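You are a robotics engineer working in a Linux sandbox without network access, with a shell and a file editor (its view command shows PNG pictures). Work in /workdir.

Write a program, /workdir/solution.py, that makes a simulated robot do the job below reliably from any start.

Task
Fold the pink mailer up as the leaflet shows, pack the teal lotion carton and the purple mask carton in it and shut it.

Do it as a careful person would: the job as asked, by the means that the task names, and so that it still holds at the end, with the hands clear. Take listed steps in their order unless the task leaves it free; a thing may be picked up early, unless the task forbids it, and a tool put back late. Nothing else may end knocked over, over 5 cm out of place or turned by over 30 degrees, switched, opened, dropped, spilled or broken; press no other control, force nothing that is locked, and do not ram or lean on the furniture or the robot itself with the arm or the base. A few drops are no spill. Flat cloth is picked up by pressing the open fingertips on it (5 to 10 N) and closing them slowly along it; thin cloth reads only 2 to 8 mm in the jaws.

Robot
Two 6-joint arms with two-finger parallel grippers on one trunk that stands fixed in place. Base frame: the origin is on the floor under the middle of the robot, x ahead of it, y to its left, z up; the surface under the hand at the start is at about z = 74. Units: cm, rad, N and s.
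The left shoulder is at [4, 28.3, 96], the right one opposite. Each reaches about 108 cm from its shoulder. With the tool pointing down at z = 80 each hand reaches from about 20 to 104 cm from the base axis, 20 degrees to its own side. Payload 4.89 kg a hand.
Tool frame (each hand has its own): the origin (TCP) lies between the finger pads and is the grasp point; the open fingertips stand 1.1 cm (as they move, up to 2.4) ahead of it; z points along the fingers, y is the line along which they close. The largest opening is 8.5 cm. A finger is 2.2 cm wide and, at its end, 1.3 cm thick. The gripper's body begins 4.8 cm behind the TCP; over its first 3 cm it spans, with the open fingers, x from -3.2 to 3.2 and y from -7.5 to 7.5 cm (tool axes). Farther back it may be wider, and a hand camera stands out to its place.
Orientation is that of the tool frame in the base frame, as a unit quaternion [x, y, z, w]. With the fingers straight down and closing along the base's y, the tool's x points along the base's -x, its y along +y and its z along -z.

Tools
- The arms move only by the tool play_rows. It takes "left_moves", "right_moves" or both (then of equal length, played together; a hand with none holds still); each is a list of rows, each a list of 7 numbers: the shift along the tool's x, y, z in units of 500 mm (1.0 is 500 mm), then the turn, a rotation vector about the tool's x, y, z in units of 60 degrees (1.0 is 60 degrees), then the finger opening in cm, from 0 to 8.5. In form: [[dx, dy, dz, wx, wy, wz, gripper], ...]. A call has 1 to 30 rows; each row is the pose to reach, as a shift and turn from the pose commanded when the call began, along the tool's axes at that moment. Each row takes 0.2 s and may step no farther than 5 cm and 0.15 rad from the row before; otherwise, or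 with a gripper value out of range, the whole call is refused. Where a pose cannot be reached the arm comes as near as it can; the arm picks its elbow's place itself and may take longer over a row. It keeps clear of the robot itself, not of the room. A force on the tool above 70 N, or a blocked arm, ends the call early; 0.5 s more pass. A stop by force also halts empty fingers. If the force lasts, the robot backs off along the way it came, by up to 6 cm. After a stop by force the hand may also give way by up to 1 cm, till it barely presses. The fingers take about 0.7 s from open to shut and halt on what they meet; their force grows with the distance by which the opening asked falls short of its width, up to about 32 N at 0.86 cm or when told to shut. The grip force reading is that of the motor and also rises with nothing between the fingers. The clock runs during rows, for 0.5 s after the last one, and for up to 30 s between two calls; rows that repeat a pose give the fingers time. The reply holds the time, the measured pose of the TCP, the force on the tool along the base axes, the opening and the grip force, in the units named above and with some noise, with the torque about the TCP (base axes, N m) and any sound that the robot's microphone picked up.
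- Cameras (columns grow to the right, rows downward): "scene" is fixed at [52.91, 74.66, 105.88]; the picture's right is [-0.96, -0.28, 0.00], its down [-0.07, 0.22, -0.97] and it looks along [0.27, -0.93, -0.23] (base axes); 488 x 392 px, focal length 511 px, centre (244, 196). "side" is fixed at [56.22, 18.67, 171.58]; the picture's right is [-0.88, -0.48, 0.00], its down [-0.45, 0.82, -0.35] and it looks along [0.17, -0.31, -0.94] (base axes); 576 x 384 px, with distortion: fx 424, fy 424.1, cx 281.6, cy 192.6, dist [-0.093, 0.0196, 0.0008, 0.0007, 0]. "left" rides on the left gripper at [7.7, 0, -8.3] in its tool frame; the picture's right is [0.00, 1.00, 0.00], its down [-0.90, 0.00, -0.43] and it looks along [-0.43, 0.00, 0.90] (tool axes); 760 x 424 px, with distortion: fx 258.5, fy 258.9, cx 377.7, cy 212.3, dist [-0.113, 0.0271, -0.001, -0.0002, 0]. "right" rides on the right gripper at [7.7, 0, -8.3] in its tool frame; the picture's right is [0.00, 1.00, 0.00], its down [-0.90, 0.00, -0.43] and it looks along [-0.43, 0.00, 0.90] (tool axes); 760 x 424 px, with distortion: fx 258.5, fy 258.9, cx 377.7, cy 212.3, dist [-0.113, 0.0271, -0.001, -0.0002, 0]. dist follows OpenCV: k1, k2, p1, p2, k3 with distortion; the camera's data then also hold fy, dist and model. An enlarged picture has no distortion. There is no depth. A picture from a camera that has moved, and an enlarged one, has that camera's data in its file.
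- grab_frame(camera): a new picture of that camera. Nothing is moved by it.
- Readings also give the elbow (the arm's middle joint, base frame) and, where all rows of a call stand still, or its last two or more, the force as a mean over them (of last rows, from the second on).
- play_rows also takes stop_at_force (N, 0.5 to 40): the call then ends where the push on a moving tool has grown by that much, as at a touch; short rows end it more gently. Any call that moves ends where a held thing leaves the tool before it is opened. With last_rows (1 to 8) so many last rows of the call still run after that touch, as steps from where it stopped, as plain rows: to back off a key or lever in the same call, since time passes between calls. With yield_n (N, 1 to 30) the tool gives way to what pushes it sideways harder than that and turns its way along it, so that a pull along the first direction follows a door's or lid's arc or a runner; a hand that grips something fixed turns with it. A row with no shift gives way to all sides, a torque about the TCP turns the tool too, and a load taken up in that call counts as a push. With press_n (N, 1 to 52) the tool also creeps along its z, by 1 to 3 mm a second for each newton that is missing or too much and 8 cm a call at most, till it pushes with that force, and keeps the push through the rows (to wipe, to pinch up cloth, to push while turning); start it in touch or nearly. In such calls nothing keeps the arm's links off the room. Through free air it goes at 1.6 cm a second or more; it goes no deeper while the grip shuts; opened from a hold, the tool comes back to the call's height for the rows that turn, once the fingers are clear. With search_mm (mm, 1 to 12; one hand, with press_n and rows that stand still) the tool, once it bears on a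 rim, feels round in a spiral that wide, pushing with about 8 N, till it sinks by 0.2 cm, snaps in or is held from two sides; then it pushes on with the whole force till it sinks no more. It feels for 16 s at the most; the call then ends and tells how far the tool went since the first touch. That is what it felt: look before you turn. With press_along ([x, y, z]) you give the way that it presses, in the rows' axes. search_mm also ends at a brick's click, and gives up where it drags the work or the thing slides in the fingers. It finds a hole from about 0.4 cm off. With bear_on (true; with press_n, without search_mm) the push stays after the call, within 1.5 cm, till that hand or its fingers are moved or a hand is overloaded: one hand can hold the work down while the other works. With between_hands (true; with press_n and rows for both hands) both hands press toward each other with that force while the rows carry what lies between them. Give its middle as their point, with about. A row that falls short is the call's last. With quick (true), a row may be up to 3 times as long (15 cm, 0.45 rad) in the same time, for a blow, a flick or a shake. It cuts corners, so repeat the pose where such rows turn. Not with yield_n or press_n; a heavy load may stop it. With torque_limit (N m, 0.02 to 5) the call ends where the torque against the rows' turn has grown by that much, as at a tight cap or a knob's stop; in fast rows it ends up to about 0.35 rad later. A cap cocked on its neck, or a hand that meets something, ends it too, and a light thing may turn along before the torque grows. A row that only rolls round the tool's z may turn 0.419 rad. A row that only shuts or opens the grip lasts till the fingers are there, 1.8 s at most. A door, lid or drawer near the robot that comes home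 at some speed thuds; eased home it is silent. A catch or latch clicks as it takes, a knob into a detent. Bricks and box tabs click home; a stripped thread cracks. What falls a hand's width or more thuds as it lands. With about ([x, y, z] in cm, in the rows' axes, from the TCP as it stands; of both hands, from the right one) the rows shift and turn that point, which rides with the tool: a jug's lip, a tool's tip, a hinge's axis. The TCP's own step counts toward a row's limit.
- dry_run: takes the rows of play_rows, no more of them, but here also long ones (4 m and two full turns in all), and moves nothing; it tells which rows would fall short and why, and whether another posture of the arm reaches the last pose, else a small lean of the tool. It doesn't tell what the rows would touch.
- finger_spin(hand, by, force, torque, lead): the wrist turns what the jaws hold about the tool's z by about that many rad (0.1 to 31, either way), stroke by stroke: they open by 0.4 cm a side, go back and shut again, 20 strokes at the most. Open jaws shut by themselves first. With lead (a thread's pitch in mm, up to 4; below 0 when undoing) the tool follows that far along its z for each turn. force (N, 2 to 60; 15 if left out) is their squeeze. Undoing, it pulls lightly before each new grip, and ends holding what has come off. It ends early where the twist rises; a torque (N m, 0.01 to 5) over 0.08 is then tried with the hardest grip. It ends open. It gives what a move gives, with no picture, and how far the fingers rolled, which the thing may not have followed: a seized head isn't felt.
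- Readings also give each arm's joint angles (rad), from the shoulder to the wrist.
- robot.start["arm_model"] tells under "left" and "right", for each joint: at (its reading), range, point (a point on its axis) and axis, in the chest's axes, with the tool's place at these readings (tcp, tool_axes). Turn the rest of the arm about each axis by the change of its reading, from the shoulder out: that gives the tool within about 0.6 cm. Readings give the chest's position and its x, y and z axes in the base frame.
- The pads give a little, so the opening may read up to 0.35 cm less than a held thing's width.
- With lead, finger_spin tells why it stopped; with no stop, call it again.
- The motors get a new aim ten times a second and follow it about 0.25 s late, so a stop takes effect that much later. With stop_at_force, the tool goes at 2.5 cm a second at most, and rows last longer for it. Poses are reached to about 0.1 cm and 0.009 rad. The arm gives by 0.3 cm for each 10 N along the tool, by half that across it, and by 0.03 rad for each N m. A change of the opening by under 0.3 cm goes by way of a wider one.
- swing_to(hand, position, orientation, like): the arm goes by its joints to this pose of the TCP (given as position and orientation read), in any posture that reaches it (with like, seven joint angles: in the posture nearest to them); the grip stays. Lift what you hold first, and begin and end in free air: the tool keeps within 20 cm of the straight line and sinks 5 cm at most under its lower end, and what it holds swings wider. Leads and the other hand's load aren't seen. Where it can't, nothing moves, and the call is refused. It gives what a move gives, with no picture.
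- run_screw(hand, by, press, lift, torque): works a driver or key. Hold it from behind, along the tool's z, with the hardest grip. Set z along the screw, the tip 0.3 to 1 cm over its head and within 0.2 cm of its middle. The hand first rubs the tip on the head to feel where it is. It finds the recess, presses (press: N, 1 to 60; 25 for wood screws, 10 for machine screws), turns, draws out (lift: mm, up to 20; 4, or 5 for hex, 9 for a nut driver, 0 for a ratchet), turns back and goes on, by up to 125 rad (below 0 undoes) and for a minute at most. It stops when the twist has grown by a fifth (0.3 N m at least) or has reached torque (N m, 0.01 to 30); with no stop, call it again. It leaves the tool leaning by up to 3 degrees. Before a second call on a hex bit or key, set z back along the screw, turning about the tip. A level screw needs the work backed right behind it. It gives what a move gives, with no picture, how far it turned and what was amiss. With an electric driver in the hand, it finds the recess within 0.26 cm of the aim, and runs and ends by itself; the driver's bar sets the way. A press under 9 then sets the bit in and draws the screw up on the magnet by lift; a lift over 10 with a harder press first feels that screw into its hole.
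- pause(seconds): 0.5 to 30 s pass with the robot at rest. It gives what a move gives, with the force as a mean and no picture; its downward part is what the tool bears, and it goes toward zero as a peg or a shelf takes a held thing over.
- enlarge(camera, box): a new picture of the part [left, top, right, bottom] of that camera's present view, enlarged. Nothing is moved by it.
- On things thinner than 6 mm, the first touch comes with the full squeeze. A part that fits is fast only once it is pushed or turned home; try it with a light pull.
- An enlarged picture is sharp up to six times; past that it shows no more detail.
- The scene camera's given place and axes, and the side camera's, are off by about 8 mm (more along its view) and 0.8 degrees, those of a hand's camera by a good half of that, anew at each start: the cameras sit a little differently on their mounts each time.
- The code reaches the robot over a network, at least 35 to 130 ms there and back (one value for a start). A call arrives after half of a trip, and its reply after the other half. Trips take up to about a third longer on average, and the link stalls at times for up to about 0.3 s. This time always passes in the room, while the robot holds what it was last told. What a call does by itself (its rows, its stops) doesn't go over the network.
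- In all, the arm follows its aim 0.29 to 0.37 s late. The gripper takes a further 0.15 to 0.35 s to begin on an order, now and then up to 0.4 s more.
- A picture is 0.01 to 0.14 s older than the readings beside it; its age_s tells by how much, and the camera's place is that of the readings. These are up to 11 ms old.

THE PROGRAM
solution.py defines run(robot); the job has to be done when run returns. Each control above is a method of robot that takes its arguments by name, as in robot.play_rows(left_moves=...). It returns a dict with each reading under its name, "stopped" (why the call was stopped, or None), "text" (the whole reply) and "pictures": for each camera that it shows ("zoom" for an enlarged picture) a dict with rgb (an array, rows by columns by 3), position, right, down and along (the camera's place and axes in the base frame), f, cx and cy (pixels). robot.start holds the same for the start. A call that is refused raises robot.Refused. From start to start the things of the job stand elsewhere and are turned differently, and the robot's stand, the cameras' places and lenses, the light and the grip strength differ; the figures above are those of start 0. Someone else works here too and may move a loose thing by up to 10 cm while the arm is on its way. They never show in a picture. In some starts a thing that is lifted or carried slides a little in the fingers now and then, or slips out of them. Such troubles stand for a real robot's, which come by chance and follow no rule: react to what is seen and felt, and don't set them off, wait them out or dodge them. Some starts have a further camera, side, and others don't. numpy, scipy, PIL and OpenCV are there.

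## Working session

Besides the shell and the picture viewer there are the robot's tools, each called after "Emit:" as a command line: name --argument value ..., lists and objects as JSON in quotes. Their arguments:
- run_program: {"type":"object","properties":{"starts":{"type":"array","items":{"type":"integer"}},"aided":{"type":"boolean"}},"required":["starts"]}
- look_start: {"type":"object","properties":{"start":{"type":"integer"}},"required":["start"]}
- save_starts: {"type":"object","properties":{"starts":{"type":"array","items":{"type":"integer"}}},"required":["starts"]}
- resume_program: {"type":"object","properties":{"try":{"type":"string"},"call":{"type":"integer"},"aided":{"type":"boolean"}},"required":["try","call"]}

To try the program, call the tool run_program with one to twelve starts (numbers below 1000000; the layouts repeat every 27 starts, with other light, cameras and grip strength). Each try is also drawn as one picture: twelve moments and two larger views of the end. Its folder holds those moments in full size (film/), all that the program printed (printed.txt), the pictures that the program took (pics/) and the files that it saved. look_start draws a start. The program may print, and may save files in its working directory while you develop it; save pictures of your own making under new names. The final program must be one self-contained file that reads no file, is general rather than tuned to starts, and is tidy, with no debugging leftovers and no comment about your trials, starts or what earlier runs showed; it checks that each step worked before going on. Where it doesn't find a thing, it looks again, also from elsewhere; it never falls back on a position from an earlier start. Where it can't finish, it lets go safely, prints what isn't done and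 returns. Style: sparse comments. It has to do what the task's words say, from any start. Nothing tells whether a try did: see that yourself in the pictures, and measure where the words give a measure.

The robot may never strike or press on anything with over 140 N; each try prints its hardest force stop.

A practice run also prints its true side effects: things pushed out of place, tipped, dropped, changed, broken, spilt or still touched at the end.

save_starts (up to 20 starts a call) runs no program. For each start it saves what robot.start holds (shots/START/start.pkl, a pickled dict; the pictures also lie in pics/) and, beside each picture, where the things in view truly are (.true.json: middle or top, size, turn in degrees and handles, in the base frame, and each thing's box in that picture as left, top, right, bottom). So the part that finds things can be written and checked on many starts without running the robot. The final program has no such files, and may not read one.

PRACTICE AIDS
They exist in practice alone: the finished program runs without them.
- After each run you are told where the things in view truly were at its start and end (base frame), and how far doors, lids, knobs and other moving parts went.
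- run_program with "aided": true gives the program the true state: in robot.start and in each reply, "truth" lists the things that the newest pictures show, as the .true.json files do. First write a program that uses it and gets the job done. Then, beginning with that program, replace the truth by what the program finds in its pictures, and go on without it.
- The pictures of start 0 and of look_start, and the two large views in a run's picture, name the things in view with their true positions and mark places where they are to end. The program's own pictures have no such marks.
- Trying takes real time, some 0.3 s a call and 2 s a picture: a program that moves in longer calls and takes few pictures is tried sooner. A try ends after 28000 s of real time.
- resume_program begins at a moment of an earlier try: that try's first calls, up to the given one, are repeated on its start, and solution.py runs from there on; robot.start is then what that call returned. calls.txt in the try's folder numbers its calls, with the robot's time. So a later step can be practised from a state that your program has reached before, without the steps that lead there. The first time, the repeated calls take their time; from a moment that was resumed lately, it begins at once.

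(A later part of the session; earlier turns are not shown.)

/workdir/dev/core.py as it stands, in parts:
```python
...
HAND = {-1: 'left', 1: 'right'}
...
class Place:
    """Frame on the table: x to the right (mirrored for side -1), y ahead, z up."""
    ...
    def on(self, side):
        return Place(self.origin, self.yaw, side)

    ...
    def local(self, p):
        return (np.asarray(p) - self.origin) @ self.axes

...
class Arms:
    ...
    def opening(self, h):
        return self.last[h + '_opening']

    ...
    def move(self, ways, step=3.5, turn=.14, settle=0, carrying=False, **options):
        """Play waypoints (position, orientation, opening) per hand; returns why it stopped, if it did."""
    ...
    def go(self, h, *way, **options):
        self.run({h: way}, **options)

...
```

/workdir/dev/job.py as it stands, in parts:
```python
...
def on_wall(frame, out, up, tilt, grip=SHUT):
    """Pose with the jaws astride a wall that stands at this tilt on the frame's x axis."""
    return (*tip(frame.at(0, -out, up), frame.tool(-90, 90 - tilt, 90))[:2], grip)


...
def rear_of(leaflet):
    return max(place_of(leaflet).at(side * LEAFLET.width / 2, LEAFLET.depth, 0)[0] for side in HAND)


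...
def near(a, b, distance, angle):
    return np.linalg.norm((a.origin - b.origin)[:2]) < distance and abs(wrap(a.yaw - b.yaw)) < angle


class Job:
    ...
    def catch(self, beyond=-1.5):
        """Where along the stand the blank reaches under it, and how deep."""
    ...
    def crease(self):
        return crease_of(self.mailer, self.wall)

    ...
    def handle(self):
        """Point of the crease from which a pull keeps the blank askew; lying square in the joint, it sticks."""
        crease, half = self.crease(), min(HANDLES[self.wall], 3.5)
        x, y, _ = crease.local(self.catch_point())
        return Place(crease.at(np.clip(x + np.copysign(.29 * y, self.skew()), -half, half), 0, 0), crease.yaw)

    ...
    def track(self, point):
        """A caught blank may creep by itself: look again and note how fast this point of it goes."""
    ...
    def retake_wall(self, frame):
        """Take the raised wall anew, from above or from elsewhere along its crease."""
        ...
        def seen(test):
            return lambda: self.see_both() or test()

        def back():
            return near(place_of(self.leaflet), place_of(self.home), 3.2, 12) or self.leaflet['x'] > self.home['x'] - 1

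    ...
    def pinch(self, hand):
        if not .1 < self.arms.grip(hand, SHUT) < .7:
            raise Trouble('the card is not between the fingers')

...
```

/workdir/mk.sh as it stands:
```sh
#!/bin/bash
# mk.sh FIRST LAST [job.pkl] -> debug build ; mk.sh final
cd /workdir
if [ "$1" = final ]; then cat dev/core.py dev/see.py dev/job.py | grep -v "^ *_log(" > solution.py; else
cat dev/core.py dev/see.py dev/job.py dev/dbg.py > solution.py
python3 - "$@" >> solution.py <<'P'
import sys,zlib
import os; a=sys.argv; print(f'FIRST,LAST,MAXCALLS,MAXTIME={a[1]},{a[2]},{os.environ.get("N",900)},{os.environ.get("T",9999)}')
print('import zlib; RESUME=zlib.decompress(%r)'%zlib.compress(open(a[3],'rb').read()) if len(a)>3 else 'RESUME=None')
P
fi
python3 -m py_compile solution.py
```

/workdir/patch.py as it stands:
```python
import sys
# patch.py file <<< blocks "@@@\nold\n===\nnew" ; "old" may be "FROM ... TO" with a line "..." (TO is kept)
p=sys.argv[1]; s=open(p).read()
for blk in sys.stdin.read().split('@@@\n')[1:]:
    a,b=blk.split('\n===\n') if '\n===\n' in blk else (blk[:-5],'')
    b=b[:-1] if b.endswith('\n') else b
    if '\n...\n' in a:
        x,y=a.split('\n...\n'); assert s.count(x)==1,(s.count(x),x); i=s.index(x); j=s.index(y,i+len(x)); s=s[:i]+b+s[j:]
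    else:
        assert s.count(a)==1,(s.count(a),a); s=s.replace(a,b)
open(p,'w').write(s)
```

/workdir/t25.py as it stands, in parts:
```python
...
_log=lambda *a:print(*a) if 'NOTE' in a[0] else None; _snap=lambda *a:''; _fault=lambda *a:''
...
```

```bash
cd /workdir && ls -d runs/07[23]* 2>/dev/null | head -3; cat rl.sh; for s in 216 222 183 239 229 233; do echo == $s; f=$(ls -d */073_start$s* 2>/dev/null | head -1); grep -a "NOTE held\|NOTE hard\|NOTE soft\|NOTE regrip" $f/log.txt | tr -s ' ' | cut -c1-110 | awk '/held/{printf "\n%s", $0; next}{printf " |%s", $2}' | cut -c11-; echo; done; grep -n "def go" -A22 dev/core.py; grep -n "def move" -A32 dev/core.py
```

```text
runs/072_start217
runs/072_start218
runs/072_start219
#!/bin/bash
# rl.sh RUN starts... -> one line per strain round: slip/force per stroke
r=$1; shift; for s in "$@"; do echo == $s; python3 - runs/${r}_start$s/log.txt <<'E'
import sys,re,os
p=[]; leaf=''
for l in open(sys.argv[1]):
    l=' '.join(l.split())
    if l.startswith('PULL'): p.append(l.split()); continue
    if p and not l.startswith('#'):
        k=p if len(p)<=12 else p[:8]+p[8:-2:3]+p[-2:]
        print('    ',len(p),' '.join(f"{q[2]}/{q[3][1:].split(',')[0]}" for q in k),'|',*p[-1][3:7]); p=[]
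    if l.startswith('LEAF'): leaf=re.sub(r'^LEAF (True)? ?\[.*?\] ','',l)
    elif l.startswith('NOTE held'): print(l[10:],'L',leaf)
    elif l.startswith('NOTE'): print(l[5:],leaf if 'draw' in l else '')
    elif l.startswith('PRINT'): print(l[:110])
    elif 'STOP' in l and 'as much as was asked' not in l and 'left the tool' not in l: print('  ',' '.join(l.split()[:3]),l[l.index('STOP'):][:80])
E
done
== 216

 right t 79 [61. -3.] [-2.3 -0.2] skew 0 [-2. 26.3] str 56 |regrip |soft
 right t 112 [ 57. -14.] [ 3.8 -0.4] skew -37 [ 5.6 30.3] str 56 |regrip |soft
 right t 148 [ 54. -10.] [-5.7 -0.2] skew -24 None str 56

== 222

 left t 77 [56. -8.] [ 3.1 -0.1] skew 29 [-4.8 28.5] str 56 |soft
 left t 114 [48. -8.] [ 7.1 -0.1] skew 38 [-5.2 29.8] str 34 |regrip |soft
 left t 153 [49. -5.] [ 6.6 -1.2] skew 30 None str 34

== 183

 right t 122 [ 61. -18.] [0.7 0.1] skew 29 [-12.5 29.6] str 56 |soft
 right t 159 [ 48. -18.] [1.6 0.4] skew 22 None str 56

== 239

 left t 107 [56. 17.] [ 3.9 -0. ] skew 70 [-10.5 21.6] str 56 |regrip |soft
 left t 143 [56. 25.] [-3.2 -0.2] skew 67 [-11.2 23. ] str 56 |hard
 left t 177 [56. 25.] [-2.8 -0.2] skew 65 [-11.9 23.3] str 56 |hard
 left t 210 [56. 25.] [-3. -0.3] skew 57 None str 56

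== 229

 left t 60 [56. -0.] [4.4 0. ] skew 35 [-5.9 24.8] str 56 |regrip |soft
 left t 83 [57. 2.] [ 1.4 -0.2] skew 33 [-5.9 24.8] str 32 |hard
 left t 175 [57. 2.] [ 2.3 -0.2] skew 27 [-6. 25.3] str 30 |hard
 left t 226 [57. 2.] [ 2.9 -0.2] skew 24 [-5.9 25.7] str 30 |hard
 left t 256 [57. 2.] [ 3.1 -0.3] skew 20 [-4.9 27.2] str 30 |hard
 left t 278 [56. 2.] [ 1.9 -0.2] skew 19 [-5.1 27.7] str 30 |hard
 left t 298 [56. 2.] [ 1.3 -0.2] skew 21 [-5. 27.7] str 30 |hard
 left t 326 [56. 2.] [1.6 0. ] skew 20 [-4.9 27.1] str 30 |hard
 left t 422 [56. 2.] [1.5 0.1] skew 13 [-4.8 28.9] str 30 |regrip |hard
 left t 525 [56. 1.] [ 3.4 -0.2] skew 12 [-5.2 30.2] str 30 |hard
 left t 618 [56. 1.] [ 3.4 -0.2] skew 11 [-5.4 31.1] str 30 |hard
 left t 707 [56. 1.] [ 4.1 -2.1] skew 12 [-5.4 31.3] str 30 |regrip |hard
 left t 801 [56. -0.] [ 3.3 -1.7] skew 9 [-5.4 31.1] str 30 |hard
 left t 886 [56. -0.] [ 3.4 -1.6] skew 12 [-5.4 31.1] str 30 |hard
 left t 972 [56. -0.] [ 3.5 -1.6] skew 12 [-5.4 31.3] str 30 |hard
 left t 1057 [56. -0.] [ 3.7 -1.6] skew 14 [-5.4 31.5] str 30 |hard
 left t 1142 [56. -0.] [ 3.7 -1.7] skew 12 [-5.6 30.8] str 30 |hard
 left t 1230 [56. -0.] [ 3.8 -1.7] skew 12 [-5.8 29.9] str 30

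== 233

 left t 103 [61. 17.] [-4. -0.2] skew -21 [ 3.7 24.2] str 56 |soft
 left t 137 [53. 17.] [-4. -0.] skew -21 [ 3.7 24.3] str 56 |hard
 left t 224 [52. 17.] [-4. 0.] skew -19 [ 4. 24.6] str 56 |regrip |hard
 left t 326 [53. 16.] [-2.8 -0.1] skew -19 [ 4.3 25.2] str 51 |hard
 left t 424 [55. 17.] [-3. -0.1] skew -17 [ 5. 27.3] str 51 |hard
 left t 516 [50. 17.] [-5.3 -0.1] skew -17 [ 5.6 28.7] str 46 |regrip |hard
 left t 604 [52. 15.] [-3.4 0. ] skew -16 [ 5.7 29. ] str 37 |hard
 left t 681 [53. 15.] [-4.3 -0.1] skew -19 [ 5.6 29.2] str 37 |hard
 left t 762 [54. 15.] [-6.6 -0.1] skew -17 [ 5.6 28.8] str 37 |regrip |hard
 left t 853 [53. 12.] [-4.1 -0.2] skew -14 [ 4.9 29.2] str 37 |hard
 left t 938 [55. 12.] [-6.4 -0. ] skew -18 [ 5.6 29. ] str 37 |regrip |hard
 left t 1022 [56. 9.] [-4.9 -0.1] skew -10 [ 5. 28.9] str 37 |hard
 left t 1068 [59. 9.] [-4.7 -0.4] skew -10 [ 5. 28.9] str 37 |hard
 left t 1141 [56. 9.] [-7.6 -0.2] skew -12 [ 4.8 28.6] str 37

200:    def go(self, h, *way, **options):
201-        self.run({h: way}, **options)
202-
203-    def both(self, left, right, **options):
204-        self.run({'left': left, 'right': right}, **options)
205-
206-    def touch(self, h, *way, newtons=3, step=.35):
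207-        return bool(self.move({h: way}, step=step, stop_at_force=newtons))
208-
209-    def ease(self, h, *way, short=0.):
210-        """Move slowly through what should be free air, up to this distance from the end."""
211-        if self.touch(h, *way, newtons=5, step=1) and np.linalg.norm(self.aim[h][0] - way[-1][0]) > short:
212-            raise Trouble(f'the {h} hand met something unexpected')
213-
214-    def reaches(self, h, *way):
215-        rows = self.rows({h: way}, 60, .8)[h]
216-        try:
217-            return 'every row is in reach' in self.robot.dry_run(**{h + '_moves': [as_row(self.aim[h], r) for r in rows]})['text']
218-        except self.robot.Refused:
219-            return False
220-
221-    def grip(self, h, opening):
222-        self.go(h, (*self.aim[h][:2], opening), settle=1)
162:    def move(self, ways, step=3.5, turn=.14, settle=0, carrying=False, **options):
163-        """Play waypoints (position, orientation, opening) per hand; returns why it stopped, if it did."""
164-        rows = {h: r + r[-1:] * settle for h, r in self.rows(ways, step, turn).items()}
165-        while any(rows.values()):
166-            moves = {h + '_moves': [as_row(self.aim[h], pose) for pose in r[:30]] for h, r in rows.items()}
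167-            self.last = reply = self.robot.play_rows(**moves, **options)
168-            stopped, played = reply['stopped'], max(map(len, moves.values()))
169-            if stopped:
170-                row = re.search(r'row (\d+)', stopped)
171-                played = min(played, int(row.group(1))) if row else played
172-            elif any('out of reach' in key for key in reply):
173-                stopped = 'out of reach'
174-            for h, r in rows.items():
175-                goal = r[played - 1]
176-                self.aim[h] = (*self.pose(h), goal[2]) if stopped or 'press_n' in options else goal
177-            if stopped and 'limit' in stopped:
178-                self.give_way(*HANDS)
179-            if stopped and (carrying or 'left the tool' not in stopped):
180-                return stopped
181-            if stopped:
182-                rows = self.rows({h: r[played - 1:] for h, r in rows.items()}, step * 1.01, turn * 1.01)
183-            else:
184-                rows = {h: r[played:] for h, r in rows.items()}
185-
186-    def give_way(self, *hands):
187-        for h in hands:
188-            self.aim[h] = (*self.pose(h), self.aim[h][2])
189-
190-    def rest(self, ways, **options):
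191-        """End in free air, where the measured pose is the commanded one; a press leaves the two apart."""
192-        self.run(ways, settle=2, **options)
193-        self.give_way(*ways)
194-
```

```bash
cd /workdir && grep -n "def persist" -A28 dev/job.py; grep -n "def pinch(" -A14 dev/job.py; grep -n "^def on_wall" -A8 dev/job.py; grep -n "^def on_board" -A8 dev/job.py; grep -n "^def near" -A5 dev/job.py; sed -n '/^def run/,$p' dev/job.py
```

```text
208:    def persist(self, what, step, done, tries=3):
209-        for _ in range(tries):
210-            try:
211-                step()
212-            except Trouble as trouble:
213-                print(f'{what}: {trouble}')
214-                self.retreat()
215-            if done():
216-                return
217-        raise Defeat(f'could not {what}')
218-
219-    # Cartons
220-
221-    def grasps(self, carton, state, leans):
222-        for lean in leans:
223-            for yaw in sorted((wrap(state['yaw']), wrap(state['yaw'] + 180)), key=abs):
224-                for side in sorted(HAND, key=lambda s: s * state['y']):
225-                    if abs(yaw) < 125:
226-                        yield HAND[side], yaw, lean
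227-
228-    def grasp_pose(self, carton, state, yaw, lean):
229-        frame = place_of({**state, 'yaw': yaw - 90})
230-        return tip(frame.at(0, -max(lean - 15, 0) / 8, .35 + 1.1 * sin(lean)), frame.tool(-90, lean), carton.width)
231-
232-    def choose_grasp(self, carton, state, leans):
233-        for hand, yaw, lean in self.grasps(carton, state, leans):
234-            pose = self.grasp_pose(carton, state, yaw, lean)
235-            if self.arms.reaches(hand, shifted(pose, 9 * UP), pose):
236-                return hand, yaw, lean
808:    def pinch(self, hand):
809-        if not .1 < self.arms.grip(hand, SHUT) < .7:
810-            raise Trouble('the card is not between the fingers')
811-
812-    def pinch_front(self, side, slack, height, opening):
813-        box = place_of(self.mailer)
814-        arms, frame, hand = self.arms, box.on(side), HAND[-side]
815-        pose = (*tip(frame.at(-2.7, -5.15, height), frame.tool(180, 30, -90), 4.5)[:2], opening)
816-        pose = swung(pose, box.at(0, -5.15, .12), box.dir(1, 0, 0), slack)
817-        lean = frame.dir(0, -6.1 * cos(min(self.mailer['front'] + slack, 90)), 0)
818-        arms.go(hand, shifted(backed(pose, 10), frame.dir(0, -1, 0)), shifted(backed(pose, 5), lean), step=2.5)
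819-        arms.ease(hand, shifted(backed(pose, 2), lean), pose)
820-        self.pinch(hand)
821-
822-    def hold_front(self, side, slack=3., height=2.8, opening=4.5):
18:def on_wall(frame, out, up, tilt, grip=SHUT):
19-    """Pose with the jaws astride a wall that stands at this tilt on the frame's x axis."""
20-    return (*tip(frame.at(0, -out, up), frame.tool(-90, 90 - tilt, 90))[:2], grip)
21-
22-
23-def on_board(leaflet, along, height, lean, twist=0., grip=SHUT):
24-    """Pose with the fingertips against the leaflet's board."""
25-    board, slope = place_of(leaflet), LEAFLET.slope
26-    normal = board.dir(0, -sin(slope), cos(slope))
23:def on_board(leaflet, along, height, lean, twist=0., grip=SHUT):
24-    """Pose with the fingertips against the leaflet's board."""
25-    board, slope = place_of(leaflet), LEAFLET.slope
26-    normal = board.dir(0, -sin(slope), cos(slope))
27-    point = board.at(along, height * cos(slope), .4 + height * sin(slope))
28-    return against(point, normal, rotv(normal * np.radians(-twist)) @ board.tool(-90, lean), grip)
29-
30-
31-def crease_of(mailer, panel):
65:def near(a, b, distance, angle):
66-    return np.linalg.norm((a.origin - b.origin)[:2]) < distance and abs(wrap(a.yaw - b.yaw)) < angle
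67-
68-
69-class Job:
70-    def __init__(self, robot):
def run(robot):
    job = Job(robot)
    steps = job.steps()
    for what, step in steps:
        try:
            step()
        except (Trouble, Defeat, robot.Refused) as trouble:
            print(f'Stopped: {trouble}. Not done: ' + ', '.join([what] + [later for later, _ in steps]) + '.')
            job.retreat()
            return
    print('The mailer is folded, packed and shut.')
```

```bash
cd /workdir && cp dev/job.py dev/job_v73.py && python3 patch.py dev/job.py <<'E'
@@@
        arms.go(hand, on_wall(frame, 0, 3.4, 90), on_wall(seat, 0, 3.4, 90), step=1, turn=.1)
        self.pinch(hand)
===
        arms.move({hand: [on_wall(frame, 0, 3.4, 90)]}, step=1, turn=.1)
        arms.go(hand, on_wall(seat, 0, 3.4, 90), step=1, turn=.1)
        self.pinch(hand)
@@@
        if raised:
            self.retake_wall(self.handle().on(side))
===
        if raised:
            self.arms.go(HAND[side], on_wall(self.handle().on(side), .7, 9, 85, 8), step=4.5, settle=1)
            self.track(lambda: self.crease().origin)
            self.retake_wall(Place(self.handle().origin + 4 * self.speed, self.crease().yaw, side))
@@@
seen(lambda: not self.catch(-.5)), 5)
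===
seen(lambda: not self.catch(-.5)), 7)
@@@
    def reach_board(self, along, turns, advance):
        """Pose of the free hand on the board; first draws the work nearer if that is out of reach or the stand far back."""
        side = -self.grasp.side
        least = min(self.grasp.origin[0] - self.edge - 2.5, max(rear_of(self.leaflet) - rear_of(self.home) + 2, 0))
        for lean, nearer in [(lean, nearer) for lean in (0, 22) for nearer in np.arange(least, 15, 1.2)]:
===
    def reach_board(self, along, turns, way, hard):
        """Pose of the free hand on the board; first draws the work nearer if that is out of reach or the stand far back."""
        side, advance, spare = -self.grasp.side, (4.5 if hard else 1) * way, self.grasp.origin[0] - self.edge - 2.5
        least = min(spare, max(rear_of(self.leaflet) - rear_of(self.home) + 2, 0))
        choices = [(lean, nearer) for lean in (0, 22) for nearer in np.arange(least, 15, 1.2)]
        for lean, nearer in sorted(choices, key=lambda choice: bool(hard) and choice[1] > spare + 1.3):
@@@
                    if abs(nearer) > .5:
===
                    _log('  NOTE board', lean, twist, round(nearer, 1))
                    if abs(nearer) > .5:
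@@@
self.reach_board(along, turns, (4.5 if hard else 1) * way))
===
self.reach_board(along, turns, way, hard))
@@@
        if not near(self.handle(), self.grasp, 2, 7) or not .15 < self.arms.opening(HAND[side]) < .6:
===
        slipped = abs(self.crease().local(self.grasp.origin)[1]) > 1.2 or not .15 < self.arms.opening(HAND[side]) < .6
        if slipped or not near(self.handle(), self.grasp, 2, 7):
E
grep -n "class Place" -A22 dev/core.py | head -40; sed -n 1,77p dev/dbg.py | grep -n "truth" | head; ./mk.sh 0 11 && timeout 100 python3 t25.py 2>&1 | tail -5
```

```text
101:class Place:
102-    """Frame on the table: x to the right (mirrored for side -1), y ahead, z up."""
103-
104-    def __init__(self, origin, yaw=-90., side=1):
105-        self.origin, self.yaw, self.side = np.asarray(origin, float), yaw, side
106-        self.axes = rz(yaw) @ np.diag([side, 1., 1.])
107-
108-    def on(self, side):
109-        return Place(self.origin, self.yaw, side)
110-
111-    def at(self, *p):
112-        return self.origin + self.axes @ vec(*p)
113-
114-    def dir(self, *v):
115-        return self.axes @ vec(*v)
116-
117-    def local(self, p):
118-        return (np.asarray(p) - self.origin) @ self.axes
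119-
120-    def tool(self, toward=0., lean=0., roll=0.):
121-        """Tool leaning toward an azimuth; at roll 0 its camera is on the near side, at 90 toward +x."""
122-        axis = np.cross(UP, self.dir(cos(toward), sin(toward), 0))
123-        return rotv(axis * np.radians(lean)) @ rz(self.yaw + 90 + self.side * roll) @ DOWN
10:def _truth(r):
11:    t=r.get('truth') or []
27:            _CALLS[0]+=1; r=getattr(s._r,n)(**k); T=_truth(r); _NOW[0]=r.get('time',_NOW[0])
  NOTE hard
   strain -4.7 [1.   0.07 0.  ] [10. 10. 10. 10. 10. 10. 10. 10. 10. 10. 10. 10.]
  NOTE board 0 23 -6.0
6 SystemExit() 127.80000000000003
ears ok
```

Emit:
run_program --starts '[255,256,257,258,259,260,261,262,263,264,265,266]' --aided false

```text
start 255: the program ran to its end; ended at 795 s after 361 calls; force stops 0; side effects: none; picture: runs/074_start255/film.png
truly, at the start (base frame, cm): pink mailer middle [87.4, -3.6, 74.1], turned 123.0 degrees; teal lotion carton middle [89.0, 19.2, 74.9], turned -26.0 degrees; pink mailer inside top [87.1, -3.8, 74.3], turned 123.0 degrees; purple mask carton middle [87.5, -32.3, 74.9], turned -113.0 degrees; pink mailer tuck flap middle [67.4, -16.6, 74.1], turned to -0.0 degrees (shut 90.0, open 0.0); pink mailer lid middle [73.8, -12.4, 74.1], turned to -0.0 degrees (shut 90.0, open 0.0); pink mailer left lid wing middle [79.2, -20.8, 74.1], turned to 0.0 degrees (shut 90.0, open 0.0); pink mailer right lid wing middle [68.4, -4.1, 74.1], turned to 0.0 degrees (shut 90.0, open 0.0); pink mailer right inner wall middle [77.3, 12.0, 74.1], turned to -0.0 degrees (shut 90.0, open 0.0); pink mailer back wall middle [80.6, -8.1, 74.1], turned to -0.0 degrees (shut 90.0, open 0.0); pink mailer left back ear middle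 [86.5, -17.0, 74.1], turned to 0.0 degrees (shut 90.0, open 0.0); pink mailer right wall top middle [79.1, 9.2, 74.1], turned to -0.0 degrees (shut 90.0, open 0.0); pink mailer right back ear middle [74.8, 1.0, 74.1], turned to 0.0 degrees (shut 90.0, open 0.0); pink mailer right outer wall middle [81.0, 6.4, 74.1], turned to -0.0 degrees (shut 90.0, open 0.0)
truly, at the end (base frame, cm): pink mailer middle [77.0, -2.1, 74.1], turned -89.0 degrees; teal lotion carton middle [77.5, -1.9, 75.2], turned 1.0 degrees; pink mailer inside top [77.4, -2.1, 74.3], turned -89.0 degrees; purple mask carton middle [76.5, -2.5, 77.0], turned -90.0 degrees; pink mailer left wall top middle [76.9, 6.5, 80.2], turned to 94.3 degrees (shut 90.0, open 0.0); pink mailer right wall top middle [77.2, -10.6, 80.2], turned to 94.2 degrees (shut 90.0, open 0.0); pink mailer right front ear middle [74.3, -10.6, 77.1], turned to 89.5 degrees (shut 90.0, open 0.0); pink mailer left front ear middle [74.0, 6.4, 77.1], turned to 89.5 degrees (shut 90.0, open 0.0); pink mailer left outer wall middle [76.9, 6.8, 77.2], turned to 89.6 degrees (shut 90.0, open 0.0); pink mailer right outer wall middle [77.2, -10.9, 77.2], turned to 89.6 degrees (shut 90.0, open 0.0); pink mailer left inner wall middle [76.9, 6.1, 77.2], turned to 85.0 degrees (shut 90.0, open 0.0); pink mailer right inner wall middle [77.2, -10.2, 77.2], turned to 85.1 degrees (shut 90.0, open 0.0); pink mailer left lid wing middle [77.1, 5.4, 77.8], turned to 96.5 degrees (shut 90.0, open 0.0); pink mailer right lid wing middle [77.3, -9.5, 77.8], turned to 97.8 degrees (shut 90.0, open 0.0); pink mailer left back ear middle [79.7, 6.5, 77.0], turned to 89.5 degrees (shut 90.0, open 0.0); pink mailer right back ear middle [80.0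, -10.5, 77.0], turned to 89.5 degrees (shut 90.0, open 0.0)
truly, parts that move: pink mailer tuck flap turns from 90 (shut) to 0 (open) degrees: -0 at the start, -0.3 to 112.3 on the way, 87.9 at the end; pink mailer lid turns from 90 (shut) to 0 (open) degrees: -0 at the start, -6.2 to 91.6 on the way, 91.6 at the end; pink mailer left lid wing turns from 90 (shut) to 0 (open) degrees: 0 at the start, 0 to 167.6 on the way, 96.5 at the end; pink mailer right lid wing turns from 90 (shut) to 0 (open) degrees: 0 at the start, 0 to 168.5 on the way, 97.8 at the end; pink mailer right inner wall turns from 90 (shut) to 0 (open) degrees: -0 at the start, -0.1 to 110.5 on the way, 85.1 at the end; pink mailer back wall turns from 90 (shut) to 0 (open) degrees: -0 at the start, -0 to 146.9 on the way, 91 at the end; pink mailer left back ear turns from 90 (shut) to 0 (open) degrees: 0 at the start, -25.1 to 150.5 on the way, 89.5 at the end; pink mailer right wall top turns from 90 (shut) to 0 (open) degrees: -0 at the start, -0.2 to 98.1 on the way, 94.2 at the end
pack the purple mask carton: the purple mask carton is not in the fingers
The mailer is folded, packed and shut.

start 256: the program ran to its end; ended at 1823 s after 863 calls; force stops 9, the hardest at 73 N; side effects: none; picture: runs/074_start256/film.png
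truly, at the start (base frame, cm): pink mailer middle [77.7, 0.2, 74.2], turned -127.0 degrees; teal lotion carton middle [69.3, 29.1, 74.9], turned -63.0 degrees; pink mailer inside top [78.0, -0.1, 74.4], turned -127.0 degrees; purple mask carton middle [77.3, -27.7, 74.9], turned -30.0 degrees; pink mailer left front ear middle [77.8, 13.6, 74.2], turned to -0.0 degrees (shut 90.0, open 0.0); pink mailer right inner wall middle [66.4, -14.6, 74.2], turned to 0.1 degrees (shut 90.0, open 0.0); pink mailer right wall top middle [68.4, -12.0, 74.2], turned to 0.2 degrees (shut 90.0, open 0.0); teal colour bowl middle [65.3, -43.0, 76.6], turned 20.0 degrees; pink mailer front wall middle [71.2, 5.1, 74.2], turned to 0.0 degrees (shut 90.0, open 0.0); pink mailer right outer wall middle [70.5, -9.3, 74.2], turned to -0.2 degrees (shut 90.0, open 0.0); pink mailer left wall top middle [86.9, 12.3, 74.2], turned to 0.2 degrees (shut 90.0, open 0.0); pink mailer right front ear middle [64.7, -3.5, 74.2], turned to 0.2 degrees (shut 90.0, open 0.0); pink mailer left inner wall middle [88.9, 15.0, 74.2], turned to 0.4 degrees (shut 90.0, open 0.0); pink mailer left outer wall middle [84.9, 9.6, 74.2], turned to -0.7 degrees (shut 90.0, open 0.0); pink mailer right back ear middle [77.6, -13.3, 74.3], turned to -0.0 degrees (shut 90.0, open 0.0); clamp bar middle [73.0, 54.8, 75.4], turned 0.0 degrees
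truly, at the end (base frame, cm): pink mailer middle [63.3, 2.4, 74.1], turned -93.0 degrees; teal lotion carton middle [63.7, 2.4, 75.2], turned -3.0 degrees; pink mailer inside top [63.7, 2.4, 74.3], turned -93.0 degrees; purple mask carton middle [63.4, 2.3, 77.0], turned 90.0 degrees; pink mailer left wall top middle [63.7, 10.9, 80.2], turned to 93.8 degrees (shut 90.0, open 0.0); pink mailer right wall top middle [62.9, -6.1, 80.2], turned to 94.0 degrees (shut 90.0, open 0.0); pink mailer left front ear middle [60.8, 11.0, 77.0], turned to 89.5 degrees (shut 90.0, open 0.0); pink mailer right front ear middle [60.1, -6.0, 77.0], turned to 89.4 degrees (shut 90.0, open 0.0); pink mailer left outer wall middle [63.7, 11.2, 77.2], turned to 89.6 degrees (shut 90.0, open 0.0); pink mailer right outer wall middle [62.9, -6.4, 77.2], turned to 89.6 degrees (shut 90.0, open 0.0); pink mailer left inner wall middle [63.7, 10.5, 77.2], turned to 85.5 degrees (shut 90.0, open 0.0); pink mailer right inner wall middle [62.9, -5.7, 77.2], turned to 85.3 degrees (shut 90.0, open 0.0); pink mailer left lid wing middle [63.9, 9.7, 77.8], turned to 99.3 degrees (shut 90.0, open 0.0); pink mailer right lid wing middle [63.2, -5.0, 77.8], turned to 97.5 degrees (shut 90.0, open 0.0); pink mailer right back ear middle [65.8, -6.2, 77.1], turned to 89.4 degrees (shut 90.0, open 0.0); pink mailer left back ear middle [66.6, 10.8, 77.1], turned to 89.4 degrees (shut 90.0, open 0.0)
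truly, parts that move: pink mailer left front ear turns from 90 (shut) to 0 (open) degrees: -0 at the start, -38.4 to 158.9 on the way, 89.5 at the end; pink mailer right inner wall turns from 90 (shut) to 0 (open) degrees: 0.1 at the start, -0.1 to 109.8 on the way, 85.3 at the end; pink mailer right wall top turns from 90 (shut) to 0 (open) degrees: 0.2 at the start, -0.2 to 98.6 on the way, 94 at the end; pink mailer front wall turns from 90 (shut) to 0 (open) degrees: 0 at the start, 0 to 151.2 on the way, 90.3 at the end; pink mailer right outer wall turns from 90 (shut) to 0 (open) degrees: -0.2 at the start, -0.8 to 90.4 on the way, 89.6 at the end; pink mailer left wall top turns from 90 (shut) to 0 (open) degrees: 0.2 at the start, -0.3 to 98.6 on the way, 93.8 at the end; pink mailer right front ear turns from 90 (shut) to 0 (open) degrees: 0.2 at the start, -38.4 to 156.3 on the way, 89.4 at the end; pink mailer left inner wall turns from 90 (shut) to 0 (open) degrees: 0.4 at the start, 0.1 to 107 on the way, 85.5 at the end
move the teal lotion carton aside: the teal lotion carton is not in the fingers
The mailer is folded, packed and shut.

start 257: the program ran to its end; ended at 658 s after 328 calls; force stops 1, the hardest at 72 N; side effects: none; picture: runs/074_start257/film.png
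truly, at the start (base frame, cm): pink mailer middle [81.1, 16.7, 74.2], turned 160.0 degrees; teal lotion carton middle [88.4, 36.0, 74.9], turned -43.0 degrees; pink mailer inside top [81.0, 16.3, 74.3], turned 160.0 degrees; purple mask carton middle [98.8, -16.2, 74.9], turned -4.0 degrees; pink mailer right inner wall middle [63.7, 23.2, 74.2], turned to -0.0 degrees (shut 90.0, open 0.0); pink mailer right front ear middle [73.9, 28.0, 74.2], turned to -0.0 degrees (shut 90.0, open 0.0); pink mailer right wall top middle [66.8, 22.0, 74.2], turned to -0.0 degrees (shut 90.0, open 0.0); pink mailer right outer wall middle [70.0, 20.8, 74.2], turned to -0.0 degrees (shut 90.0, open 0.0); clamp bar middle [83.0, 59.8, 75.4], turned 0.0 degrees; clamp bar middle [83.0, 64.0, 75.4], turned 0.0 degrees; bar rest middle [83.0, 64.0, 74.5], turned 0.0 degrees; pink mailer right back ear middle [68.2, 12.9, 74.2], turned to 0.1 degrees (shut 90.0, open 0.0); pink mailer front wall middle [84.0, 24.3, 74.2], turned to -0.2 degrees (shut 90.0, open 0.0); clamp bar middle [83.0, 68.2, 75.4], turned 0.0 degrees
truly, at the end (base frame, cm): pink mailer middle [83.8, 16.6, 74.1], turned 171.0 degrees; teal lotion carton middle [87.4, 40.0, 74.9], turned 0.0 degrees; pink mailer inside top [83.7, 16.2, 74.3], turned 171.0 degrees; purple mask carton middle [88.8, -26.0, 74.9], turned 0.0 degrees; pink mailer right front ear middle [75.4, 26.1, 76.1], turned to 58.3 degrees (shut 90.0, open 0.0); pink mailer right inner wall middle [65.4, 19.4, 74.2], turned to -0.1 degrees (shut 90.0, open 0.0); teal colour bowl middle [75.3, -38.0, 76.6], turned 20.0 degrees; pink mailer right wall top middle [68.7, 18.9, 74.2], turned to -0.1 degrees (shut 90.0, open 0.0); pink mailer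 right outer wall middle [72.0, 18.4, 74.2], turned to 0.1 degrees (shut 90.0, open 0.0); pink mailer tuck flap middle [80.2, -7.0, 74.2], turned to 0.2 degrees (shut 90.0, open 0.0); pink mailer right lid wing middle [71.5, 2.1, 74.2], turned to 1.2 degrees (shut 90.0, open 0.0); pink mailer front wall middle [85.0, 24.7, 74.2], turned to 0.1 degrees (shut 90.0, open 0.0); pink mailer right back ear middle [72.0, 10.3, 74.2], turned to 1.2 degrees (shut 90.0, open 0.0); pink mailer lid middle [81.4, 0.6, 74.2], turned to 0.0 degrees (shut 90.0, open 0.0); clamp bar middle [83.0, 59.8, 75.4], turned 0.0 degrees; pink colour bowl middle [92.3, -39.0, 76.6], turned -20.0 degrees
truly, parts that move: pink mailer right inner wall turns from 90 (shut) to 0 (open) degrees: -0 at the start, -0.1 to -0 on the way, -0.1 at the end; pink mailer right front ear turns from 90 (shut) to 0 (open) degrees: -0 at the start, -0.6 to 100.3 on the way, 58.3 at the end; pink mailer right wall top turns from 90 (shut) to 0 (open) degrees: -0 at the start, -0.1 to 0.1 on the way, -0.1 at the end; pink mailer right outer wall turns from 90 (shut) to 0 (open) degrees: -0 at the start, -1 to 2.1 on the way, 0.1 at the end; pink mailer right back ear turns from 90 (shut) to 0 (open) degrees: 0.1 at the start, 0.1 to 1.4 on the way, 1.2 at the end; pink mailer front wall turns from 90 (shut) to 0 (open) degrees: -0.2 at the start, -0.7 to 0.1 on the way, 0.1 at the end; pink mailer right lid wing turns from 90 (shut) to 0 (open) degrees: 0.1 at the start, 0.1 to 1.3 on the way, 1.2 at the end; pink mailer tuck flap turns from 90 (shut) to 0 (open) degrees: 0 at the start, 0 to 0.3 on the way, 0.2 at the end
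Stopped: the blank is stuck fast in the leaflet's stand. Not done: fold the back wall up, fold the front wall up, fold the right ears in, fold the left ears in, lock the left side wall, lock the right side wall, pack the teal lotion carton, pack the purple mask carton, fold the right wing in, fold the left wing in, shut the lid.

start 258: the program ran to its end; ended at 731 s after 308 calls; force stops 0; side effects: none; picture: runs/074_start258/film.png
truly, at the start (base frame, cm): pink mailer middle [70.1, 3.2, 74.1], turned 117.0 degrees; teal lotion carton middle [84.7, 41.5, 74.9], turned 161.0 degrees; pink mailer inside top [69.7, 3.0, 74.3], turned 117.0 degrees; purple mask carton middle [74.6, -27.3, 74.9], turned 51.0 degrees; pink mailer right inner wall middle [61.7, 19.8, 74.1], turned to -0.0 degrees (shut 90.0, open 0.0); pink mailer left lid wing middle [60.0, -13.0, 74.1], turned to 0.0 degrees (shut 90.0, open 0.0); pink mailer tuck flap middle [48.7, -7.6, 74.1], turned to -0.0 degrees (shut 90.0, open 0.0); pink mailer lid middle [55.5, -4.1, 74.1], turned to -0.0 degrees (shut 90.0, open 0.0); pink mailer right wall top middle [63.2, 16.8, 74.1], turned to -0.0 degrees (shut 90.0, open 0.0); clamp bar middle [73.0, 54.8, 75.4], turned 0.0 degrees; pink mailer left back ear middle [67.7, -10.1, 74.1], turned to 0.0 degrees (shut 90.0, open 0.0); pink mailer right front ear middle [72.4, 16.4, 74.1], turned to -0.0 degrees (shut 90.0, open 0.0); pink mailer right outer wall middle [64.7, 13.8, 74.1], turned to -0.0 degrees (shut 90.0, open 0.0); pink mailer back wall middle [62.7, -0.5, 74.1], turned to -0.0 degrees (shut 90.0, open 0.0); clamp bar middle [73.0, 59.0, 75.4], turned 0.0 degrees; pink mailer right lid wing middle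 [51.1, 4.7, 74.1], turned to 0.0 degrees (shut 90.0, open 0.0)
truly, at the end (base frame, cm): pink mailer middle [63.9, 2.2, 74.1], turned -93.0 degrees; teal lotion carton middle [64.4, 2.5, 75.2], turned 177.0 degrees; pink mailer inside top [64.3, 2.2, 74.3], turned -93.0 degrees; purple mask carton middle [63.7, 1.8, 77.0], turned 86.0 degrees; pink mailer right wall top middle [63.5, -6.3, 80.2], turned to 94.1 degrees (shut 90.0, open 0.0); pink mailer left wall top middle [64.4, 10.8, 80.2], turned to 94.1 degrees (shut 90.0, open 0.0); pink mailer left front ear middle [61.4, 10.9, 77.1], turned to 89.4 degrees (shut 90.0, open 0.0); pink mailer right front ear middle [60.6, -6.1, 77.1], turned to 89.6 degrees (shut 90.0, open 0.0); pink mailer right outer wall middle [63.5, -6.6, 77.2], turned to 89.6 degrees (shut 90.0, open 0.0); pink mailer left outer wall middle [64.4, 11.1, 77.2], turned to 89.6 degrees (shut 90.0, open 0.0); pink mailer right inner wall middle [63.5, -5.9, 77.2], turned to 85.2 degrees (shut 90.0, open 0.0); pink mailer right lid wing middle [63.7, -5.1, 77.8], turned to 98.5 degrees (shut 90.0, open 0.0); pink mailer left inner wall middle [64.3, 10.4, 77.2], turned to 85.2 degrees (shut 90.0, open 0.0); pink mailer left lid wing middle [64.4, 9.5, 77.8], turned to 99.9 degrees (shut 90.0, open 0.0); pink mailer right back ear middle [66.4, -6.4, 77.0], turned to 89.5 degrees (shut 90.0, open 0.0); pink mailer left back ear middle [67.2, 10.6, 77.0], turned to 89.5 degrees (shut 90.0, open 0.0)
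truly, parts that move: pink mailer right inner wall turns from 90 (shut) to 0 (open) degrees: -0 at the start, -0 to 110.1 on the way, 85.2 at the end; pink mailer left lid wing turns from 90 (shut) to 0 (open) degrees: 0 at the start, 0 to 171.9 on the way, 99.9 at the end; pink mailer tuck flap turns from 90 (shut) to 0 (open) degrees: -0 at the start, -0.7 to 112.9 on the way, 88.2 at the end; pink mailer lid turns from 90 (shut) to 0 (open) degrees: -0 at the start, -5.4 to 91.4 on the way, 91.4 at the end; pink mailer right wall top turns from 90 (shut) to 0 (open) degrees: -0 at the start, -0.2 to 98.6 on the way, 94.1 at the end; pink mailer left back ear turns from 90 (shut) to 0 (open) degrees: 0 at the start, -28.8 to 149.9 on the way, 89.5 at the end; pink mailer right front ear turns from 90 (shut) to 0 (open) degrees: -0 at the start, -27.8 to 157.5 on the way, 89.6 at the end; pink mailer right outer wall turns from 90 (shut) to 0 (open) degrees: -0 at the start, -0.2 to 90.4 on the way, 89.6 at the end
The mailer is folded, packed and shut.

start 259: the program ran to its end; ended at 862 s after 403 calls; force stops 0; side effects: none; picture: runs/074_start259/film.png
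truly, at the start (base frame, cm): pink mailer middle [77.1, -5.7, 74.1], turned -127.0 degrees; teal lotion carton middle [65.9, 29.8, 74.9], turned -137.0 degrees; pink mailer inside top [77.4, -5.9, 74.3], turned -127.0 degrees; purple mask carton middle [77.8, -36.2, 74.9], turned 44.0 degrees; teal colour bowl middle [70.3, -53.0, 76.6], turned 20.0 degrees; pink mailer right inner wall middle [66.0, -20.6, 74.1], turned to -0.0 degrees (shut 90.0, open 0.0); pink mailer front wall middle [70.5, -0.8, 74.1], turned to 0.0 degrees (shut 90.0, open 0.0); pink mailer right wall top middle [68.0, -17.9, 74.1], turned to -0.0 degrees (shut 90.0, open 0.0); pink colour bowl middle [87.3, -54.0, 76.6], turned -20.0 degrees; pink mailer left front ear middle [77.0, 7.8, 74.1], turned to -0.0 degrees (shut 90.0, open 0.0); pink mailer right back ear middle [77.1, -19.1, 74.1], turned to 0.0 degrees (shut 90.0, open 0.0); pink mailer right outer wall middle [70.0, -15.2, 74.1], turned to -0.0 degrees (shut 90.0, open 0.0); pink mailer right lid wing middle [84.2, -23.3, 74.1], turned to 0.0 degrees (shut 90.0, open 0.0); pink mailer right front ear middle [64.2, -9.5, 74.1], turned to -0.0 degrees (shut 90.0, open 0.0); pink mailer left outer wall middle [84.1, 3.9, 74.1], turned to -0.0 degrees (shut 90.0, open 0.0); pink mailer left wall top middle [86.2, 6.6, 74.1], turned to -0.0 degrees (shut 90.0, open 0.0)
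truly, at the end (base frame, cm): pink mailer middle [67.4, 0.9, 74.1], turned -91.0 degrees; teal lotion carton middle [67.9, 0.9, 75.2], turned 179.0 degrees; pink mailer inside top [67.8, 0.9, 74.3], turned -91.0 degrees; purple mask carton middle [67.5, 0.7, 77.0], turned 90.0 degrees; pink mailer left wall top middle [67.5, 9.4, 80.2], turned to 94.1 degrees (shut 90.0, open 0.0); pink mailer left front ear middle [64.6, 9.5, 77.1], turned to 89.5 degrees (shut 90.0, open 0.0); pink mailer right wall top middle [67.3, -7.6, 80.2], turned to 94.4 degrees (shut 90.0, open 0.0); pink mailer left outer wall middle [67.5, 9.8, 77.2], turned to 89.6 degrees (shut 90.0, open 0.0); pink mailer left inner wall middle [67.5, 9.1, 77.2], turned to 85.2 degrees (shut 90.0, open 0.0); pink mailer left lid wing middle [67.7, 8.3, 77.8], turned to 97.2 degrees (shut 90.0, open 0.0); pink mailer right front ear middle [64.4, -7.6, 77.1], turned to 89.4 degrees (shut 90.0, open 0.0); pink mailer right outer wall middle [67.3, -7.9, 77.2], turned to 89.6 degrees (shut 90.0, open 0.0); pink mailer left back ear middle [70.3, 9.4, 77.0], turned to 89.5 degrees (shut 90.0, open 0.0); pink mailer right inner wall middle [67.3, -7.2, 77.2], turned to 84.9 degrees (shut 90.0, open 0.0); pink mailer right lid wing middle [67.5, -6.4, 77.8], turned to 100.4 degrees (shut 90.0, open 0.0); pink mailer right back ear middle [70.2, -7.6, 77.0], turned to 89.5 degrees (shut 90.0, open 0.0)
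truly, parts that move: pink mailer right inner wall turns from 90 (shut) to 0 (open) degrees: -0 at the start, -0 to 110.4 on the way, 84.9 at the end; pink mailer front wall turns from 90 (shut) to 0 (open) degrees: 0 at the start, 0 to 148.4 on the way, 89.7 at the end; pink mailer right wall top turns from 90 (shut) to 0 (open) degrees: -0 at the start, -0.2 to 98.4 on the way, 94.4 at the end; pink mailer left front ear turns from 90 (shut) to 0 (open) degrees: -0 at the start, -27.8 to 158.9 on the way, 89.5 at the end; pink mailer right back ear turns from 90 (shut) to 0 (open) degrees: 0 at the start, -26.5 to 151.5 on the way, 89.5 at the end; pink mailer right outer wall turns from 90 (shut) to 0 (open) degrees: -0 at the start, -1.3 to 90.5 on the way, 89.6 at the end; pink mailer right lid wing turns from 90 (shut) to 0 (open) degrees: 0 at the start, 0 to 172 on the way, 100.4 at the end; pink mailer right front ear turns from 90 (shut) to 0 (open) degrees: -0 at the start, -27.8 to 161 on the way, 89.4 at the end
fold the right ears in: an ear is jammed
The mailer is folded, packed and shut.

start 260: the program ran to its end; ended at 1200 s after 838 calls; force stops 5, the hardest at 75 N; side effects: none; picture: runs/074_start260/film.png
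truly, at the start (base frame, cm): pink mailer middle [79.0, 14.4, 74.3], turned -81.0 degrees; teal lotion carton middle [70.0, 39.8, 74.9], turned -93.0 degrees; pink mailer inside top [79.4, 14.5, 74.4], turned -81.0 degrees; purple mask carton middle [67.3, -12.7, 74.9], turned -46.0 degrees; pink mailer right front ear middle [72.6, 2.5, 74.2], turned to 0.1 degrees (shut 90.0, open 0.0); pink mailer right inner wall middle [81.8, -4.0, 74.2], turned to -0.0 degrees (shut 90.0, open 0.0); pink mailer right wall top middle [81.3, -0.7, 74.2], turned to -0.0 degrees (shut 90.0, open 0.0); pink mailer left front ear middle [69.4, 23.8, 74.3], turned to -0.0 degrees (shut 90.0, open 0.0); pink mailer right outer wall middle [80.8, 2.6, 74.2], turned to -0.0 degrees (shut 90.0, open 0.0); pink mailer front wall middle [70.9, 13.1, 74.2], turned to 0.0 degrees (shut 90.0, open 0.0); teal colour bowl middle [70.3, -38.0, 76.6], turned 20.0 degrees; pink mailer left inner wall middle [76.1, 32.8, 74.3], turned to -0.0 degrees (shut 90.0, open 0.0); pink mailer left wall top middle [76.6, 29.5, 74.3], turned to -0.1 degrees (shut 90.0, open 0.0); pink mailer left outer wall middle [77.1, 26.2, 74.3], turned to -0.4 degrees (shut 90.0, open 0.0); pink mailer right back ear middle [88.6, 5.0, 74.3], turned to -0.0 degrees (shut 90.0, open 0.0); pink mailer left back ear middle [85.3, 26.2, 74.4], turned to -0.0 degrees (shut 90.0, open 0.0)
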